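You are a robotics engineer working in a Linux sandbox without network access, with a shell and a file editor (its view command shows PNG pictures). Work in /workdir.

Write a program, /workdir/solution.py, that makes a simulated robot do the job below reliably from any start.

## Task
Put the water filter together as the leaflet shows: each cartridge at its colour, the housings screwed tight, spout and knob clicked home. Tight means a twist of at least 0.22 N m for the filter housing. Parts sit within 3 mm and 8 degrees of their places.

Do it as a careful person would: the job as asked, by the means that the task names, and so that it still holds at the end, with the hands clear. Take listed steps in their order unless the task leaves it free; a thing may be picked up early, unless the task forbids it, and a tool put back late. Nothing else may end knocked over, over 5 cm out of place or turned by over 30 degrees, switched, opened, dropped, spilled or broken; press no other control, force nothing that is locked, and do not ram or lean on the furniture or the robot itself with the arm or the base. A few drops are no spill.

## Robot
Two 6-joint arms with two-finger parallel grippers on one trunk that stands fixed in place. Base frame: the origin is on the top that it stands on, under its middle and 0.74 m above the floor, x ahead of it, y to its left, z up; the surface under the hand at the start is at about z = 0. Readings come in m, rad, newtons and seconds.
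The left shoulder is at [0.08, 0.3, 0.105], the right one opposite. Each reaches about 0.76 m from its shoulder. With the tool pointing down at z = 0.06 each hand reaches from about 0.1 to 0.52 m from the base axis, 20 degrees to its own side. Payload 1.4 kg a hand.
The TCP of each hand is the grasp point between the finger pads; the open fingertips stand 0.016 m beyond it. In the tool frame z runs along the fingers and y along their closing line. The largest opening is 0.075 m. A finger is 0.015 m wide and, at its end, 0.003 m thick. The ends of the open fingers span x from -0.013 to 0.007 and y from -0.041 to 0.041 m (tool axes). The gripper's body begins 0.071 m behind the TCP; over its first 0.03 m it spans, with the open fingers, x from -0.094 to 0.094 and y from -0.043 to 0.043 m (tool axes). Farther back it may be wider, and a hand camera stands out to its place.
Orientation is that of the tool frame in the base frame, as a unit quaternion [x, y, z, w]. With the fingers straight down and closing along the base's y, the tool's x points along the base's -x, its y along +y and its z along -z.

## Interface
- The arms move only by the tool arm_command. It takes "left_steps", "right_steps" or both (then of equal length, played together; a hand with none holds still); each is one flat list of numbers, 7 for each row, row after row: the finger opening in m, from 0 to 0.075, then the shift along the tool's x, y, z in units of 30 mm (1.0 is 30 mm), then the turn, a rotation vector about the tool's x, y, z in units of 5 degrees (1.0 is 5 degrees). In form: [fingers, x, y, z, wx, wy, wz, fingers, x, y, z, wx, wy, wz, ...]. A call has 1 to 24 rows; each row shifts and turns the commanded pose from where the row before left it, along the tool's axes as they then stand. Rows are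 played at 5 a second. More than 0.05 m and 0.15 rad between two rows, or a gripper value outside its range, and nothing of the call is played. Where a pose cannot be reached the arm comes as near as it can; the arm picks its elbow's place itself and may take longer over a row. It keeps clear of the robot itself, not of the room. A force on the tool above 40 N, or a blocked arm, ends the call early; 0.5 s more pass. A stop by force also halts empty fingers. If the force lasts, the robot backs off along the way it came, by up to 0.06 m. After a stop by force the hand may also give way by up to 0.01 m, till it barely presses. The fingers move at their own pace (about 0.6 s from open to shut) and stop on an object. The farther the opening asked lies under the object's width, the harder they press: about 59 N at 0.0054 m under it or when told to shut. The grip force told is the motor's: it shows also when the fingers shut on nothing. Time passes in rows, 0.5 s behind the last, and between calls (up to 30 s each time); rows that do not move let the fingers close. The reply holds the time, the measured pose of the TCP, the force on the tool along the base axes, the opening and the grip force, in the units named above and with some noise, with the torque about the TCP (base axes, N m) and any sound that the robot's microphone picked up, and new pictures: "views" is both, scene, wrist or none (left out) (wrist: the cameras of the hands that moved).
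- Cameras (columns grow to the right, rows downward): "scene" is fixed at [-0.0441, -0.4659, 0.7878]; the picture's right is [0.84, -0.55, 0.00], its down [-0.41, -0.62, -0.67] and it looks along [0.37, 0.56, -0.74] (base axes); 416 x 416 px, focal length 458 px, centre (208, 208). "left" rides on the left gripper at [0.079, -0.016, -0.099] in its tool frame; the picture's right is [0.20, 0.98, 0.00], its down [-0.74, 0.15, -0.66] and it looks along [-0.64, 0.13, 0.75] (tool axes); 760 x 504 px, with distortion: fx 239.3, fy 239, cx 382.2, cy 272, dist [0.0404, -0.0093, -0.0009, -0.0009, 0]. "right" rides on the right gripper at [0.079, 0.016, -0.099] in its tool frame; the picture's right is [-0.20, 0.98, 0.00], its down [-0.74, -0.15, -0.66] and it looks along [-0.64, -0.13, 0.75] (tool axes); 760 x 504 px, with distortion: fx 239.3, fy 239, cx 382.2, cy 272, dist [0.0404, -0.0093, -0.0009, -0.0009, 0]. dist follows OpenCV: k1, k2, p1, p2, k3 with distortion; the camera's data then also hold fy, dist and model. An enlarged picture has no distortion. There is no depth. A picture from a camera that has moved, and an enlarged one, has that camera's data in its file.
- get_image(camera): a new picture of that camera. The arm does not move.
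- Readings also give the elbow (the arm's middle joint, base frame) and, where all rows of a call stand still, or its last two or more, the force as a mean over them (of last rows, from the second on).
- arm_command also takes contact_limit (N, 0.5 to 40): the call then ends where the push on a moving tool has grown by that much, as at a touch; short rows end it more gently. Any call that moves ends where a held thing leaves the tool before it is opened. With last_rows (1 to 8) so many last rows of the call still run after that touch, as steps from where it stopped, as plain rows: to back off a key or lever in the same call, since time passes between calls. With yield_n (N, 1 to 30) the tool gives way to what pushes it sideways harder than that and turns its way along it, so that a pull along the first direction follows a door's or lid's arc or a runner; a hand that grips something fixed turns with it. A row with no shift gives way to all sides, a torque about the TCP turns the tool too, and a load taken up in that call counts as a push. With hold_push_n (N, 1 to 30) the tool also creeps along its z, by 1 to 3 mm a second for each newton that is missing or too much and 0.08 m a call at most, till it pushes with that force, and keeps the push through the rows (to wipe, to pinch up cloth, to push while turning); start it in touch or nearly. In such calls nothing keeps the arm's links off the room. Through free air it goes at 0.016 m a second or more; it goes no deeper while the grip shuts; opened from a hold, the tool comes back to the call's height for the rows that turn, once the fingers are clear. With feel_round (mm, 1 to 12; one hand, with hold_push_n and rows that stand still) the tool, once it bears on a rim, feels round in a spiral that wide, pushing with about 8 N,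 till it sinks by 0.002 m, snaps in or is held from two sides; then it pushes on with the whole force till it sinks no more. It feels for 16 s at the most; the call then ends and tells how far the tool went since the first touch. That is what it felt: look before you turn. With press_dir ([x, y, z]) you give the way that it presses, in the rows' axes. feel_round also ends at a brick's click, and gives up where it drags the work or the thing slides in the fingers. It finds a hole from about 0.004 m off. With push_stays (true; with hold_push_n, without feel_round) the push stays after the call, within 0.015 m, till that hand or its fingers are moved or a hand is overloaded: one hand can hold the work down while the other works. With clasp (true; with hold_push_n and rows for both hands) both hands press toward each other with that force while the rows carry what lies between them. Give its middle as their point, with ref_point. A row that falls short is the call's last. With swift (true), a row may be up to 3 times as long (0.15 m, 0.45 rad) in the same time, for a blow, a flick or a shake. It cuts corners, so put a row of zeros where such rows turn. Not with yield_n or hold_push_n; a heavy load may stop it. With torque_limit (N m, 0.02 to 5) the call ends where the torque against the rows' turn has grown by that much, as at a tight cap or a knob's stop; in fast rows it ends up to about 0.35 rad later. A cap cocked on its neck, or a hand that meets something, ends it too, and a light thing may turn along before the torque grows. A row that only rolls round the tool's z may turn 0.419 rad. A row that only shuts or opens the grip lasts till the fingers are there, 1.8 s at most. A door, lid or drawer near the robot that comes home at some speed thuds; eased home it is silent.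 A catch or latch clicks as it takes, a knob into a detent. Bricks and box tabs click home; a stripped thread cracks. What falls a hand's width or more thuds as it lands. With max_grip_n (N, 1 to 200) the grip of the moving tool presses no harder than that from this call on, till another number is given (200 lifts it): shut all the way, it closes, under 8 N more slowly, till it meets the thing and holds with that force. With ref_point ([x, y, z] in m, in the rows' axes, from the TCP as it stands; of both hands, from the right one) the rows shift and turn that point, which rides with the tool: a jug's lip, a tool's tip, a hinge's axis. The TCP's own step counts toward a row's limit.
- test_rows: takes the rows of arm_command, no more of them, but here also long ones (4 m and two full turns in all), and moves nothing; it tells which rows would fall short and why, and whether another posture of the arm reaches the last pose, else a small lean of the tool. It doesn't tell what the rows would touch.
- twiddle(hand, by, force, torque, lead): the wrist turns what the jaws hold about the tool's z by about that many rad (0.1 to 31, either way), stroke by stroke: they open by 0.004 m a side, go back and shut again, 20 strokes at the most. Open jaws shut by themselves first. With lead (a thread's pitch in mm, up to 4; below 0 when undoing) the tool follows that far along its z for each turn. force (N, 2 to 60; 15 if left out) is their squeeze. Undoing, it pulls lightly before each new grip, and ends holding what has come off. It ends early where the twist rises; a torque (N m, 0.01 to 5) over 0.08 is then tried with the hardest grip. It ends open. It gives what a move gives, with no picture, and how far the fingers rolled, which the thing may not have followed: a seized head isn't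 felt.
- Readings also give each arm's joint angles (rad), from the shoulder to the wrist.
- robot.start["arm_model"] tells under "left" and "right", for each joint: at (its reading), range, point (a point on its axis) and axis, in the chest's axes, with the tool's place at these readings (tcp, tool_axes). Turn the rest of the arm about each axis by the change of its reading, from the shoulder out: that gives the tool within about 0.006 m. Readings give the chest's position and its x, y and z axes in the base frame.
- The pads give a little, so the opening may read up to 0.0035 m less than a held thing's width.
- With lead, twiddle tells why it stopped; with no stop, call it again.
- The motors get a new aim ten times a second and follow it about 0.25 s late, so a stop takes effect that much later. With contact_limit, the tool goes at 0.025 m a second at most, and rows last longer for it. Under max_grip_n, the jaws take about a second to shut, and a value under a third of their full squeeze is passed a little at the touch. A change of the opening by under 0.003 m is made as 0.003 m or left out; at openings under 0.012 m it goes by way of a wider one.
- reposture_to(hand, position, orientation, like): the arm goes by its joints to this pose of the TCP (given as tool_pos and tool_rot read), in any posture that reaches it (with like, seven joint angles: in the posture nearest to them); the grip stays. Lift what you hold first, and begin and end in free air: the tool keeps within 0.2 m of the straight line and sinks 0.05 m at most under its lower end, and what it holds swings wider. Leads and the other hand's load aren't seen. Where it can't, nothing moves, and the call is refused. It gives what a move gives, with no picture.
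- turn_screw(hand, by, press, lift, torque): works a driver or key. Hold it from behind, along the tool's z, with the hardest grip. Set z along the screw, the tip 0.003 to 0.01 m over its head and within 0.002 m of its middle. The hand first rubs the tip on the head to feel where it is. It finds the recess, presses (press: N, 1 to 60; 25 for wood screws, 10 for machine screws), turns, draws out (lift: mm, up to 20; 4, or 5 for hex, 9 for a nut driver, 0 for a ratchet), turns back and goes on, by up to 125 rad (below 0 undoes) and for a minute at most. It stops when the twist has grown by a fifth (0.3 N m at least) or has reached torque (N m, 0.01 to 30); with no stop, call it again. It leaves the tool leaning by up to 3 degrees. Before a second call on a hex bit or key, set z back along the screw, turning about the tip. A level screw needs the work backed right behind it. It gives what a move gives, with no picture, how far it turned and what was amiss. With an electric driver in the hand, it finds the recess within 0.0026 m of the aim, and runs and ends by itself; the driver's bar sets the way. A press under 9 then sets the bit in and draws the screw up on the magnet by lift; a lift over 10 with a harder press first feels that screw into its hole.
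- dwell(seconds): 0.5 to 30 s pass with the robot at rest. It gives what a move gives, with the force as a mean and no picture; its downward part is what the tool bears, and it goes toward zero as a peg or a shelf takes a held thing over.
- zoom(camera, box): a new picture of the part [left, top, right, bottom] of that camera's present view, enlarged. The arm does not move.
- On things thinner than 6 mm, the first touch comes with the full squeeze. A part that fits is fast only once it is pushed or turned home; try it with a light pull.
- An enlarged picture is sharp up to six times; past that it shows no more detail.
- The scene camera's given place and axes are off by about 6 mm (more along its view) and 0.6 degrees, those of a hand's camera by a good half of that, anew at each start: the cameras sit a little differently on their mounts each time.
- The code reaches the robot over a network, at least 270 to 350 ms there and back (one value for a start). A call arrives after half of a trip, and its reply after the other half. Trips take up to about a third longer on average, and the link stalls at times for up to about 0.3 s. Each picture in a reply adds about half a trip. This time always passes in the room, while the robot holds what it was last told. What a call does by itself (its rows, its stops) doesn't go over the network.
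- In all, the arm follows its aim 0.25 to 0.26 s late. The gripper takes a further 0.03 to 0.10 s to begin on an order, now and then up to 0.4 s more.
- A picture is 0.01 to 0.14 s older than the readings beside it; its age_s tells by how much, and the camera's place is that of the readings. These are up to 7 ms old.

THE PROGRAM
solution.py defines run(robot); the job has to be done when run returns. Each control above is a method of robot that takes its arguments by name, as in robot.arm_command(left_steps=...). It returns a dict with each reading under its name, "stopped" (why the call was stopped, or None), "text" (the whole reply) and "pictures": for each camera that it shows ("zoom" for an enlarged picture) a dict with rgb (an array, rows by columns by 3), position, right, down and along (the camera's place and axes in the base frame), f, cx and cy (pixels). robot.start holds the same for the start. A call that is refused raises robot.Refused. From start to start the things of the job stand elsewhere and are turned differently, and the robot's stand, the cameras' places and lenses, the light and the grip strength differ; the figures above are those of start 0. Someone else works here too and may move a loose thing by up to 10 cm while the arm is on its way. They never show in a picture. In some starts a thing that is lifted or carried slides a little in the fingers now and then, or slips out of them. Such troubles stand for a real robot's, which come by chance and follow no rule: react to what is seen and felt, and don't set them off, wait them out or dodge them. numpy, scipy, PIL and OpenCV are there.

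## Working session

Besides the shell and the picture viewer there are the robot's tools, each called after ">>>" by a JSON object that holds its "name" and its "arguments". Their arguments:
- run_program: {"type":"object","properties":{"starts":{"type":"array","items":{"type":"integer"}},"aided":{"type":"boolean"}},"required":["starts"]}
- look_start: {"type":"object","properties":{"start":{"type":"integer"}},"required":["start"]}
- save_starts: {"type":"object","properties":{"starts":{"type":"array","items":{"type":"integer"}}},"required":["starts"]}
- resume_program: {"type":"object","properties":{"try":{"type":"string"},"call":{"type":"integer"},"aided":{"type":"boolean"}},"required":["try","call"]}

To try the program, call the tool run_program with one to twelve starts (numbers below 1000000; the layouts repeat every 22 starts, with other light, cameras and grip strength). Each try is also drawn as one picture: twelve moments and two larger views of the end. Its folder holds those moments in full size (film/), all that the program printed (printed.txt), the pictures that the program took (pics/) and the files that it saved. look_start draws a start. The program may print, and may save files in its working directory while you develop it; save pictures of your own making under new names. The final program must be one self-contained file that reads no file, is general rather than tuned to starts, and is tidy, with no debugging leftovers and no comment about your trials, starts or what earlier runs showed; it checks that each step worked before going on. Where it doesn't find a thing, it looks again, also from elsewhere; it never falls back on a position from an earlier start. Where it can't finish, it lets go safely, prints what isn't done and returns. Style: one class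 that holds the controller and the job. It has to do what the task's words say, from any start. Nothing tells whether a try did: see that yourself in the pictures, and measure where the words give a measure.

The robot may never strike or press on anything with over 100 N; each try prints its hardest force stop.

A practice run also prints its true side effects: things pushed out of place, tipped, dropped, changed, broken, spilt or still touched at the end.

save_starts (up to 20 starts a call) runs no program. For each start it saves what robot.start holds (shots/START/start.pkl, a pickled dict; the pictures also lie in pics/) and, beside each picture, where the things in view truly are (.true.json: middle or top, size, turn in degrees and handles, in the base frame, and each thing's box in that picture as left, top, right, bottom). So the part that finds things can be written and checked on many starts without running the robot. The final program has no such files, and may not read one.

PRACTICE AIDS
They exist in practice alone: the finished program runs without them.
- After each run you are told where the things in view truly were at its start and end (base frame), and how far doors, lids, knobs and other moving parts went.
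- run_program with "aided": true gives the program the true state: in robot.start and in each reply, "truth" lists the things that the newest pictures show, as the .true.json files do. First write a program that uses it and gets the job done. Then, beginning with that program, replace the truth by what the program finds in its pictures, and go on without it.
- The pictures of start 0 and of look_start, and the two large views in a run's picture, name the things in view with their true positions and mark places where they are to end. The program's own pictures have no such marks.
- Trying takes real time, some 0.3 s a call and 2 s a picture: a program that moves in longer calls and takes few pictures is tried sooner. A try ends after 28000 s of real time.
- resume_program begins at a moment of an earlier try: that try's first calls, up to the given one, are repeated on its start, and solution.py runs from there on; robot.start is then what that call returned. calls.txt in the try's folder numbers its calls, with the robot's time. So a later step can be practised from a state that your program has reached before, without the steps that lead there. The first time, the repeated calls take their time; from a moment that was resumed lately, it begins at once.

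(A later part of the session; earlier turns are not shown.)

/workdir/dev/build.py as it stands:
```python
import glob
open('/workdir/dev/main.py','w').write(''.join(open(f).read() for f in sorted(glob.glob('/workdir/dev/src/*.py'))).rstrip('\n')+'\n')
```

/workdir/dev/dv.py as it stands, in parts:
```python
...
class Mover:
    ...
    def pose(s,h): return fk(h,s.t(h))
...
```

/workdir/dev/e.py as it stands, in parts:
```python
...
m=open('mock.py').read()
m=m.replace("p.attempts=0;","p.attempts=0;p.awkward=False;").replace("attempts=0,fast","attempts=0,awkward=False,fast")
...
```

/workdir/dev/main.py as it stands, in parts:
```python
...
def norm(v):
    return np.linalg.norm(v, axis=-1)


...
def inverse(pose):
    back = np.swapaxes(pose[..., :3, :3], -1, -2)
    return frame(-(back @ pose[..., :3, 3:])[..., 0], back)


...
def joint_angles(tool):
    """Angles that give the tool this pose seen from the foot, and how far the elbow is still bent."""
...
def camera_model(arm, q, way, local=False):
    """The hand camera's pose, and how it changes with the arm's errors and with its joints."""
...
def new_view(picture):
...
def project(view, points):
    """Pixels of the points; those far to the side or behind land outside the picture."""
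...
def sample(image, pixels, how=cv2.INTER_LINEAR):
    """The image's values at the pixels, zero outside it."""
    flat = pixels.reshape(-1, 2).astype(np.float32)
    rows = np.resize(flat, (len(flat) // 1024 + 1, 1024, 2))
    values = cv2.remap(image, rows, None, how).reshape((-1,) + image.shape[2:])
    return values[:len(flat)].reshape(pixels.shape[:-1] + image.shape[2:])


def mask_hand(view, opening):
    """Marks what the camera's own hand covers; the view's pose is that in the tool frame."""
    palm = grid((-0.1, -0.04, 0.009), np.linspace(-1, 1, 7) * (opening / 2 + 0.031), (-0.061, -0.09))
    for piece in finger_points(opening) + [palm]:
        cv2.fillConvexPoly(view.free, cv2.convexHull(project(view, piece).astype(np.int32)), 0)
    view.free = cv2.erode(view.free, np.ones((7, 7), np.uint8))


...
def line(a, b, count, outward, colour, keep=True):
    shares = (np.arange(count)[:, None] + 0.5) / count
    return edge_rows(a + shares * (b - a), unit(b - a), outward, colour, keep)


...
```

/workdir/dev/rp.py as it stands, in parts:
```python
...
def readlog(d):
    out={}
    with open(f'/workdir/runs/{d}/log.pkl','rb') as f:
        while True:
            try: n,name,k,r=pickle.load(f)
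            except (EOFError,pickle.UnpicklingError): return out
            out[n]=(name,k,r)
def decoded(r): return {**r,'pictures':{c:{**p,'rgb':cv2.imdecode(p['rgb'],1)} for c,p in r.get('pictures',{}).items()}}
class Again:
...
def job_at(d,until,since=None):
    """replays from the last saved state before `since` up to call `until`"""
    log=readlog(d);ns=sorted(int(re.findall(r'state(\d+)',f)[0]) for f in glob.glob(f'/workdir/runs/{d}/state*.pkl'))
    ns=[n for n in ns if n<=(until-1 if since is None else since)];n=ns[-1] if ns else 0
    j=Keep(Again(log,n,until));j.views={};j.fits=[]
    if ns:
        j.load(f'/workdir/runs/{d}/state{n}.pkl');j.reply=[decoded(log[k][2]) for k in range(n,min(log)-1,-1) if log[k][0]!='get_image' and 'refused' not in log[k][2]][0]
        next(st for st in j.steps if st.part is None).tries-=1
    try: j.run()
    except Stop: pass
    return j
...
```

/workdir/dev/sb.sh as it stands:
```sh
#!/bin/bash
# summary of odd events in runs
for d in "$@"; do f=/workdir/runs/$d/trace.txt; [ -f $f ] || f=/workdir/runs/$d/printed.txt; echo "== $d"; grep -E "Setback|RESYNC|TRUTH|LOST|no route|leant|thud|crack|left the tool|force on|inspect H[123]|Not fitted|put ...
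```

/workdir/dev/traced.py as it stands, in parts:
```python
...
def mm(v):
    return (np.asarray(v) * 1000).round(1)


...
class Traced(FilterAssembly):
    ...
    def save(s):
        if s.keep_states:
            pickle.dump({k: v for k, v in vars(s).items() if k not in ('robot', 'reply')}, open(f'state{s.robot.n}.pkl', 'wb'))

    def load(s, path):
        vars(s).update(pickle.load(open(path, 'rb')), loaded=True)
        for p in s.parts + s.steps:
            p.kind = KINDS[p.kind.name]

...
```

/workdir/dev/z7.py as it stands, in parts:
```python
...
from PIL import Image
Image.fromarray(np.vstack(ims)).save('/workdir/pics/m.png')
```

```bash
cd /workdir/dev; N=60 ./sb.sh 036_start11 036_start2;  N=40 ./sb.sh 036_start12 036_start14 036_start13 036_start9
```

```text
== 036_start11
      1  inspect H1 [-7, 72, 64] share 1.00 of 61 [-48.9 312.6 24.3] ax [16. -9. 1000.] moved [-0.6 -0.3 -13.9] ERR [-0.2 0.2 -0.7] tilt 1.0/1
      1 #499 1150s RESYNC left [-10.4 0.1 -4.1 -1.6 -28.9 2.7] [0.4, -0.1, -2.3]
      1 #504 1173s RESYNC left [9.8 2.1 -8.1 -11.3 42.3 -9.5] [-2.1, -1.1, -0.7]
      1 Setback: no housing can be taken.
      1 #523 1208s LOST blue housing [-53. 407.9 112. ] ax [-0. -0. -1000.]
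      1 Setback: no housing can be taken.
      1 #531 1229s LOST blue housing [-52.6 406.9 112. ] ax [-0. -0. -1000.]
      1 Setback: no housing can be taken.
      1 #540 1257s LOST blue housing [-52.1 407.3 112. ] ax [0. -0. -1000.]
      1 Setback: no housing can be taken.
      1 #551 1292s LOST blue housing [-51.9 407.5 112. ] ax [0. -0. -1000.]
      1 Setback: no housing can be taken.
      1 #559 1313s LOST blue housing [-52.3 407.7 112. ] ax [0. -0. -1000.]
      1 Setback: no housing can be taken.
      1 #570 1346s LOST blue housing [-52.5 407.6 112. ] ax [0. 0. -1000.]
      1 Setback: no housing can be taken.
      1 #584 1384s LOST blue housing [-51.8 406.9 112. ] ax [0. -0. -1000.]
      1 Setback: no housing can be taken.
      1 #595 1416s LOST blue housing [-51.3 406.8 112. ] ax [-0. -0. -1000.]
      1 Setback: no housing can be taken.
      1 #604 1441s LOST blue housing [-51.9 406.5 112. ] ax [0. -0. -1000.]
      1 Setback: no housing can be taken.
      1 #618 1482s LOST blue housing [-51.5 408.4 112. ] ax [0. -0. -1000.]
      1 Setback: no housing can be taken.
      1 #628 1511s LOST blue housing [-51.9 406.9 112. ] ax [-0. -0. -1000.]
      1 Setback: no housing can be taken.
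      1 Not fitted: red cartridge, blue housing, teal knob, chrome spout.
== 036_start2
      1 #9 26s TRUTH filter housing [196. -252. 37.] 90 129.0
      1  inspect H1 [39, 42, 39] share 0.93 of 42 [-74.7 253. 39.5] ax [2. -3. 1000.] moved [0.7 0.7 -2.4] ERR [0.4 -1.2 -0.5] tilt 0.2/0
      1  inspect H1 [53, 53, 48] share 0.92 of 61 [-2. 119.2 91.5] ax [17. -2. 1000.] moved [-0.6 0. -2.9] ERR [0.7 0.1 -1.5] tilt 1.0/1
      1  inspect H1 [23, 41, 37] share 1.00 of 37 [0.5 37.8 68.1] ax [-9. -8. 1000.] moved [-0.2 -0.2 0.1] ERR [-1. -1.7 0.1] tilt 0.7/1
      1 Setback: no housing can be taken.
      1  #561 stopped in row 6 (right hand): the held thing left the tool; the commanded pose is now the measured one
      1 #562 1307s LOST blue housing [32. -311.5 112.3] ax [-785. -579. -220.]
      1 Setback: the housing slipped out of the fingers.
      1 #567 1321s TRUTH filter housing [-18. -312. 37.] 90 117.0
      1  #593 stopped in row 6 (left hand): the held thing left the tool; the commanded pose is now the measured one
      1 #594 1404s LOST blue housing [-59.6 -341.1 89.2] ax [896. 428. 115.]
      1 Setback: the housing slipped out of the fingers.
      1 #597 1411s TRUTH filter housing [193. -755. 27.] 90 106.0
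      9 Setback: no housing can be found.
      1 Not fitted: red cartridge, blue housing, teal knob, chrome spout.
== 036_start12
      1 #53 180s TRUTH filter housing [-101. -308. 35.] 100 -131.0
      1 Setback: no cartridge can be taken.
      1  #215 stopped in row 13 (left hand): the held thing left the tool; the commanded pose is now the measured one
      1 #216 516s LOST black cartridge [96.4 137.2 146.9] ax [-239. 87. 967.]
      1 Setback: the cartridge slipped out of the fingers.
      1 #219 521s TRUTH carbon cartridge [72. 188. 28.] 90 45.0
      1  inspect H1 [34, 36, 32] share 0.93 of 43 [-156.4 -231.7 57.6] ax [-6. 1000. 10.] moved [-0.8 -1.1 2.6] ERR [-0.8 -0.7 1.1] tilt 89.4/91
      1  inspect H1 [-16, 13, -14] share 0.80 of 50 [-162.7 -225.1 38.8] ax [9. 1000. 14.] moved [0.2 2. -13.2] ERR [-0.2 -2.1 -0.4] tilt 89.2/89
      1  #377 stopped in row 17 (left hand): the held thing left the tool; the commanded pose is now the measured one heard: thud
      1 #378 880s LOST blue housing [-69. 417. 35.] ax [-16. -13. 1000.]
      1 Setback: the housing slipped out of the fingers.
      1 #382 890s TRUTH filter housing [41. 468. 27.] 90 -66.0
      1  #411 stopped in row 17 (left hand): the held thing left the tool; the commanded pose is now the measured one
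      1 #412 978s LOST blue housing [-157.7 1.4 65.7] ax [0. -1000. 10.]
      1 Setback: the housing slipped out of the fingers.
      1 #415 986s TRUTH filter housing [-156. -47. 27.] 90 179.0
      1  #474 stopped in row 9 (left hand): the held thing left the tool; the commanded pose is now the measured one
      1 #475 1126s LOST blue housing [-108.3 -183.5 142. ] ax [-87. 280. 956.]
      1 Setback: the housing slipped out of the fingers.
      1 #478 1132s TRUTH filter housing [-175. -289. 27.] 90 89.0
      1  #636 stopped in row 8 (right hand): the held thing left the tool; the commanded pose is now the measured one
      1 #637 1525s LOST blue housing [-61.1 -15.1 211.9] ax [-276. -925. -262.]
      1 Setback: the housing slipped out of the fingers.
      1 #642 1538s TRUTH filter housing [-165. -139. 27.] 90 138.0
      1  inspect H2 [-19, 45, 51] share 0.98 of 52 [-0.9 -45.9 154.4] ax [4. -5. 1000.] moved [-0. 0.2 -7.7] ERR [0.3 -0.2 -0.6] tilt 0.4/0
      1 The filter is put together.
== 036_start14
      1 Setback: the spout met something on its way down.
      1  inspect H2 [19, 8, 19] share 0.66 of 64 [24.1 -142.1 75.4] ax [-11. 32. 999.] moved [1.3 -0.1 -0.2] ERR [-2.1 2.4 1.3] tilt 1.9/3
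      1 The filter is put together.
== 036_start13
      1  inspect H1 [33, 40, 33] share 0.77 of 62 [0.7 -291.1 64.9] ax [-613. 790. 2.] moved [-0.1 0.2 0.2] ERR [0.4 2.2 -2. ] tilt 89.9/90
      1  inspect H2 [4, 40, 44] share 0.92 of 62 [2.3 115.6 162.4] ax [-9. 15. 1000.] moved [-0.1 0.1 -0. ] ERR [0.8 1.5 1.4] tilt 1.0/1
      1 The filter is put together.
== 036_start9
      1  inspect H1 [-16, 63, 61] share 0.93 of 71 [-36.8 -219.8 18.9] ax [11. -16. 1000.] moved [-0.8 2.1 -15.8] ERR [0.8 -0.6 -0.1] tilt 1.1/1
      1  inspect H1 [-12, 64, 59] share 0.98 of 62 [-2.9 -242.2 24.8] ax [9. -6. 1000.] moved [-0.5 1.6 -11.4] ERR [0.7 -0.6 -1.2] tilt 0.6/0
      1  #553 stopped in row 6 (left hand): the held thing left the tool; the commanded pose is now the measured one
      1 #554 1238s LOST blue housing [40.4 -203.1 105. ] ax [-77. 71. 994.]
      1 Setback: the housing slipped out of the fingers.
      1 #557 1244s TRUTH filter housing [26. -232. 66.] 0 -113.0
      1  no route (0.02, 0.5)
      1  no route (0.02, 0.1)
      1  inspect H1 [26, 74, 63] share 0.92 of 78 [149.7 -158.5 27.5] ax [14. -60. 998.] moved [0.2 -0.6 -9.8] ERR [3. 1.9 -1.4] tilt 3.5/4
      1 The filter is put together.
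```

```bash
cd /workdir/dev; for d in 036_start12 036_start2 036_start9 035_start1 035_start7; do echo == $d; grep -B7 "held thing left" /workdir/runs/$d/trace.txt | grep -E "take|shut|inspect|held thing" | sed -E 's/ +/ /g; s/\[ /[/g' | cut -c1-140; done
```

```text
== 036_start12
#207 491s take black cartridge [86.8 276.7 10. ] ax [-0. 0. 1000.] left tilt 15 at [0.2 0. 48.2]
#212 507s shut 35.0 31.1
 inspect H0 [51, 43, 39] share 0.97 of 39 [86.3 277.1 38. ] ax [14. 2. 1000.] moved [0.3 0. -0.5] ERR [-0.1 -0.8 -1. ] tilt 0.8/0
 #215 stopped in row 13 (left hand): the held thing left the tool; the commanded pose is now the measured one
#359 820s take blue housing [-156. -230. 26.8] ax [0. 1000. 0.] left tilt -45 at [-2.1 0. 56.7]
#371 854s shut 52.6 31.5
 inspect H1 [-16, 13, -14] share 0.80 of 50 [-162.7 -225.1 38.8] ax [9. 1000. 14.] moved [0.2 2. -13.2] ERR [-0.2 -2.1 -0.4] tilt 89.2/89
 #377 stopped in row 17 (left hand): the held thing left the tool; the commanded pose is now the measured one heard: thud
#399 928s take blue housing [-9.1 444.3 26.8] ax [912. 411. -0.] left tilt 90 at [-2. 0. 26.]
#406 955s shut 52.8 31.5
 inspect H0 [56, 45, 42] share 0.98 of 45 [-9.5 443.4 50.1] ax [912. 411. 2.] moved [0.5 0.4 0.2] ERR [1.5 -0.6 -0.8] tilt 89.9/91
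 #411 stopped in row 17 (left hand): the held thing left the tool; the commanded pose is now the measured one
#457 1081s take blue housing [-180. -150. 0.] ax [0. 0. 1000.] left tilt 30 at [-0. -0.1 77.2]
#471 1117s shut 53.1 32.5
 inspect H0 [64, 56, 51] share 0.90 of 60 [-181.6 -150.8 26.1] ax [0. -8. 1000.] moved [0.2 0.2 0.1] ERR [-0.6 -0.2 -1.9] tilt 0.5/0
 #474 stopped in row 9 (left hand): the held thing left the tool; the commanded pose is now the measured one
#625 1486s take blue housing [-156.9 9.8 26.8] ax [-8. -1000. -0.] right tilt -45 at [-2.1 0. 100.7]
#633 1515s shut 52.6 32.1
 inspect H0 [25, 17, 11] share 0.95 of 20 [-155.9 5. 51.4] ax [-2. -1000. 13.] moved [-0.2 -0.4 0.2] ERR [0.9 -2. -0.9] tilt 89.2/89
 #636 stopped in row 8 (right hand): the held thing left the tool; the commanded pose is now the measured one
== 036_start2
#553 1253s take blue housing [6.9 -311.5 36.8] ax [-798. -602. 0.] right tilt -90 at [-9.5 5.5 6. ]
#558 1296s shut 52.9 36.0
 inspect H0 [48, 42, 35] share 0.88 of 48 [6.2 -310.6 62.2] ax [-794. -608. 2.] moved [-1.3 -0.4 0. ] ERR [-3.3 -0.6 -1.7] tilt 89.9/90
 #561 stopped in row 6 (right hand): the held thing left the tool; the commanded pose is now the measured one
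#579 1353s take blue housing [-69. -335.4 36.8] ax [895. 446. 0.] left tilt 60 at [-8.7 2.3 62.4]
#590 1393s shut 52.5 36.3
 inspect H0 [39, 30, 26] share 0.72 of 58 [-70.2 -338.5 62. ] ax [892. 452. 3.] moved [-0.6 -0.6 -0.3] ERR [-1.3 -1.2 2.1] tilt 89.8/90
 #593 stopped in row 6 (left hand): the held thing left the tool; the commanded pose is now the measured one
== 036_start9
#544 1207s take blue housing [0. -246. 10.] ax [0. 0. 1000.] left tilt 30 at [-0. 0.1 77.2]
#550 1228s shut 52.8 32.8
 inspect H1 [-12, 64, 59] share 0.98 of 62 [-2.9 -242.2 24.8] ax [9. -6. 1000.] moved [-0.5 1.6 -11.4] ERR [0.7 -0.6 -1.2] tilt 0.6/0
 #553 stopped in row 6 (left hand): the held thing left the tool; the commanded pose is now the measured one
== 035_start1
#244 544s take blue housing [-1.6 -218.9 36.8] ax [-996. 85. -0.] right tilt -60 at [-2.2 0. 75.1]
#251 568s shut 52.5 36.4
 inspect H0 [35, 30, 32] share 0.88 of 43 [-5.2 -218.3 66.4] ax [-998. 71. 4.] moved [-0.5 0.5 -1.2] ERR [-2. 0.7 0.7] tilt 89.8/90
 #256 stopped in row 19 (right hand): the held thing left the tool; the commanded pose is now the measured one
 #518 stopped in row 15 (left hand): the held thing left the tool; the commanded pose is now the measured one
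== 035_start7
#212 481s take red cartridge [-50.5 334.5 10. ] ax [0. 0. 1000.] left tilt 15 at [0.1 0.1 48.2]
#219 500s shut 34.9 30.9
 inspect H0 [55, 45, 41] share 0.97 of 40 [-51.8 334.7 39.5] ax [3. 8. 1000.] moved [0. 0.5 0.3] ERR [-0.7 0.1 -0.5] tilt 0.5/0
 #222 stopped in row 8 (left hand): the held thing left the tool; the commanded pose is now the measured one
 #623 stopped in row 15 (left hand): the held thing left the tool; the commanded pose is now the measured one
```

View /workdir/runs/036_start2/film.png

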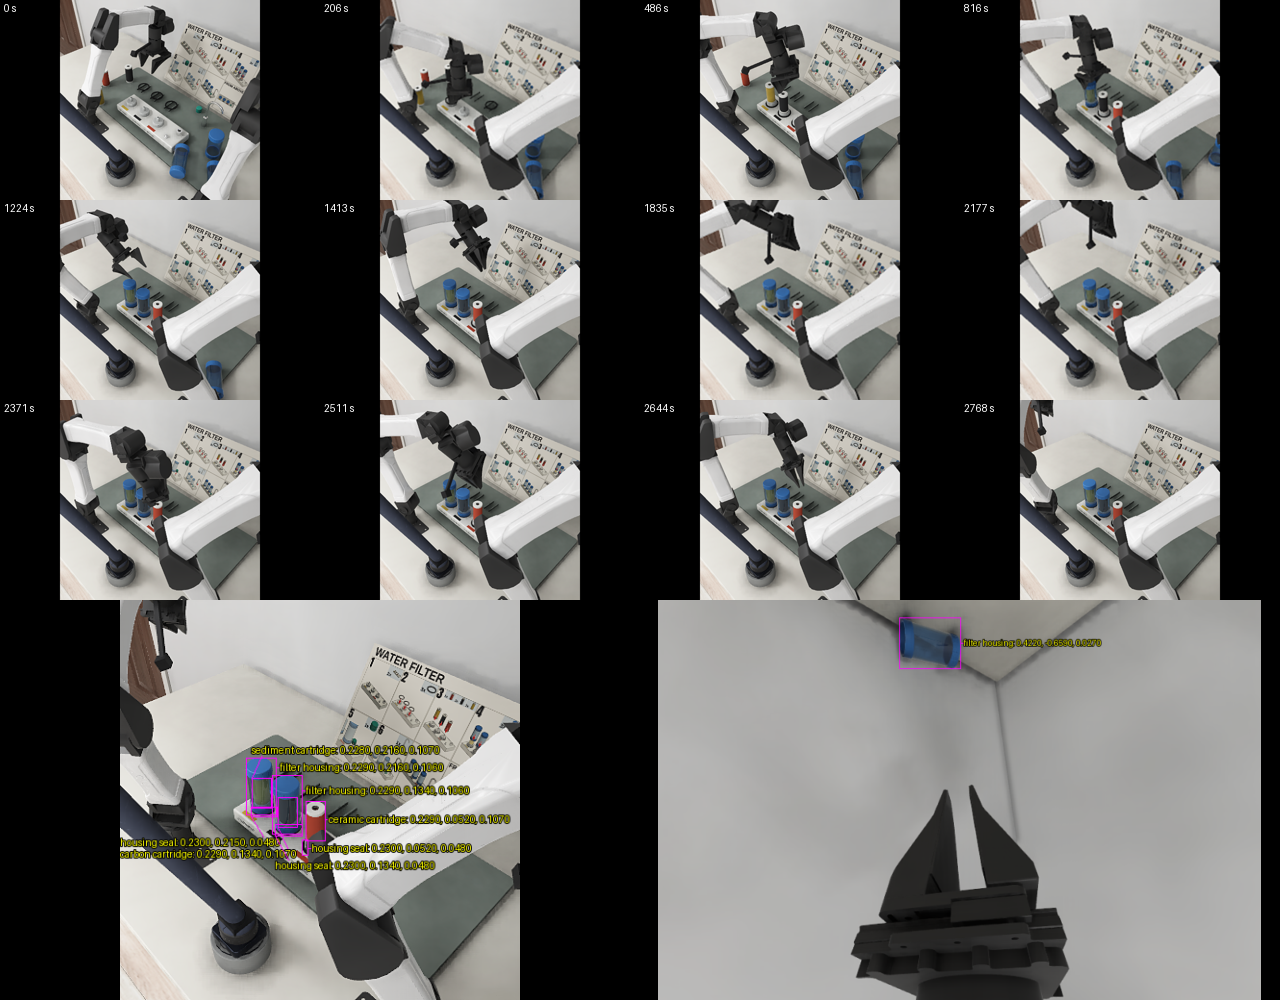

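```bash
cd /workdir/dev; cat > y3.py <<'EOF'
from rp import *
from PIL import Image
def topview(d,res=3,z=0):
    log=readlog(d);ns=sorted(int(re.findall(r'state(\d+)',f)[0]) for f in glob.glob(f'/workdir/runs/{d}/state*.pkl'))
    S=pickle.load(open(f'/workdir/runs/{d}/state{ns[-1]}.pkl','rb'));A={a.name:a for a in S['arms']}
    xs=np.arange(600,-600,-res)/1000;ys=np.arange(1000,-1000,-res)/1000
    P=np.stack([*np.meshgrid(xs,ys,indexing='ij'),np.full((len(xs),len(ys)),z)],-1);L=[]
    for n,(name,k,r) in log.items():
        if name=='get_image' and k['camera']!='scene':
            a=A[k['camera']];v=new_view(decoded(r)['pictures'][a.name]);q=joint_angles(inverse(a.told_foot)@v.pose@inverse(a.told_mount))[0]
            v.pose=a.mount;mask_hand(v,.075);v.free[400:,150:610]=0;v.pose=camera_model(a,q,0*q)[0]
            if v.pose[2,3]<.2: continue
            px=project(v,P);ok=(sample(v.free,px,cv2.INTER_NEAREST)>0)&(norm(P-v.pose[:3,3])<4*v.pose[2,3])
            L.append(np.where(ok[...,None],sample(v.image,px),np.nan).astype(np.float16))
    L=L[::max(1,len(L)//50)]
    im=np.nan_to_num(np.nanmedian(np.array(L,np.float32),0)).clip(0,255).astype(np.uint8)
    for x in np.arange(-.6,.61,.2): cv2.line(im,(0,int((600-x*1000)/res)),(8,int((600-x*1000)/res)),(255,0,0),1)
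    for y in np.arange(-1,1.01,.2): cv2.line(im,(int((1000-y*1000)/res),0),(int((1000-y*1000)/res),8),(255,0,0),1)
    cv2.putText(im,f"{d} {mm(S['station'][:2,3])}",(15,390),0,.5,(255,0,0),1)
    return im
import warnings;warnings.simplefilter('ignore')
I=[topview(d) for d in sys.argv[1:]]
Image.fromarray(np.vstack([np.hstack(I[i:i+2]) for i in range(0,len(I),2)])).save('/workdir/pics/m.png')
EOF
python y3.py 036_start2 036_start11 036_start12 036_start14 035_start5 035_start1
```

```text
(no output)
```

```bash
cd /workdir/dev; ls; wc -l src/*.py; cat y3.py; ls /workdir; ls /workdir/*/ | head -80
```

```text
__pycache__
a.py
a1.txt
a2.txt
build.py
c0.py
c1.py
c2.py
c3.py
c4.py
c5.py
c6.py
c7.py
c8.py
c9.py
cam.py
coll.py
coll1.txt
coll2.txt
d0.py
d1.py
d2.py
d3.py
dbg.txt
dv.py
e.py
ed.py
edges.py
ex.py
f0.py
f1.py
fits
found.pkl
g0.py
g1.py
g2.py
g3.py
h1.py
h2.py
h3.py
h4.py
h5.py
h6.py
h7.py
i1.py
i2.py
i3.py
i4.py
jl.py
k0.py
kin.py
m1.py
m2.py
m_a.txt
m_b.txt
main.py
mk.py
mock.py
mont.py
old.py
pl.sh
raw.py
rp.py
s0.py
s1.py
sb.sh
seals.pkl
src
src_old
sv.py
t1.py
t1.txt
t2.py
t2.txt
t3.py
t3a.txt
t3b.txt
t4.py
t5.py
t6.py
tool.py
traced.py
v0.py
v1.py
v2.py
x1.txt
xp.py
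y1.py
y2.py
y3.py
z1.py
z2.py
z3.py
z4.py
z5.py
z6.py
z7.py
z8.py
z9.py
  133 src/10_geometry.py
  192 src/20_arm.py
  193 src/30_vision.py
  169 src/40_product.py
  146 src/50_finding.py
   47 src/55_grips.py
  247 src/60_motion.py
  140 src/70_looking.py
  156 src/72_parts.py
   98 src/80_plan.py
  368 src/90_job.py
 1889 total
from rp import *
from PIL import Image
def topview(d,res=3,z=0):
    log=readlog(d);ns=sorted(int(re.findall(r'state(\d+)',f)[0]) for f in glob.glob(f'/workdir/runs/{d}/state*.pkl'))
    S=pickle.load(open(f'/workdir/runs/{d}/state{ns[-1]}.pkl','rb'));A={a.name:a for a in S['arms']}
    xs=np.arange(600,-600,-res)/1000;ys=np.arange(1000,-1000,-res)/1000
    P=np.stack([*np.meshgrid(xs,ys,indexing='ij'),np.full((len(xs),len(ys)),z)],-1);L=[]
    for n,(name,k,r) in log.items():
        if name=='get_image' and k['camera']!='scene':
            a=A[k['camera']];v=new_view(decoded(r)['pictures'][a.name]);q=joint_angles(inverse(a.told_foot)@v.pose@inverse(a.told_mount))[0]
            v.pose=a.mount;mask_hand(v,.075);v.free[400:,150:610]=0;v.pose=camera_model(a,q,0*q)[0]
            if v.pose[2,3]<.2: continue
            px=project(v,P);ok=(sample(v.free,px,cv2.INTER_NEAREST)>0)&(norm(P-v.pose[:3,3])<4*v.pose[2,3])
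            L.append(np.where(ok[...,None],sample(v.image,px),np.nan).astype(np.float16))
    L=L[::max(1,len(L)//50)]
    im=np.nan_to_num(np.nanmedian(np.array(L,np.float32),0)).clip(0,255).astype(np.uint8)
    for x in np.arange(-.6,.61,.2): cv2.line(im,(0,int((600-x*1000)/res)),(8,int((600-x*1000)/res)),(255,0,0),1)
    for y in np.arange(-1,1.01,.2): cv2.line(im,(int((1000-y*1000)/res),0),(int((1000-y*1000)/res),8),(255,0,0),1)
    cv2.putText(im,f"{d} {mm(S['station'][:2,3])}",(15,390),0,.5,(255,0,0),1)
    return im
import warnings;warnings.simplefilter('ignore')
I=[topview(d) for d in sys.argv[1:]]
Image.fromarray(np.vstack([np.hstack(I[i:i+2]) for i in range(0,len(I),2)])).save('/workdir/pics/m.png')
dev
pics
runs
shots
solution.py
start0
/workdir/dev/:
__pycache__
a.py
a1.txt
a2.txt
build.py
c0.py
c1.py
c2.py
c3.py
c4.py
c5.py
c6.py
c7.py
c8.py
c9.py
cam.py
coll.py
coll1.txt
coll2.txt
d0.py
d1.py
d2.py
d3.py
dbg.txt
dv.py
e.py
ed.py
edges.py
ex.py
f0.py
f1.py
fits
found.pkl
g0.py
g1.py
g2.py
g3.py
h1.py
h2.py
h3.py
h4.py
h5.py
h6.py
h7.py
i1.py
i2.py
i3.py
i4.py
jl.py
k0.py
kin.py
m1.py
m2.py
m_a.txt
m_b.txt
main.py
mk.py
mock.py
mont.py
old.py
pl.sh
raw.py
rp.py
s0.py
s1.py
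sb.sh
seals.pkl
src
src_old
sv.py
t1.py
t1.txt
t2.py
t2.txt
t3.py
t3a.txt
t3b.txt
t4.py
t5.py
```

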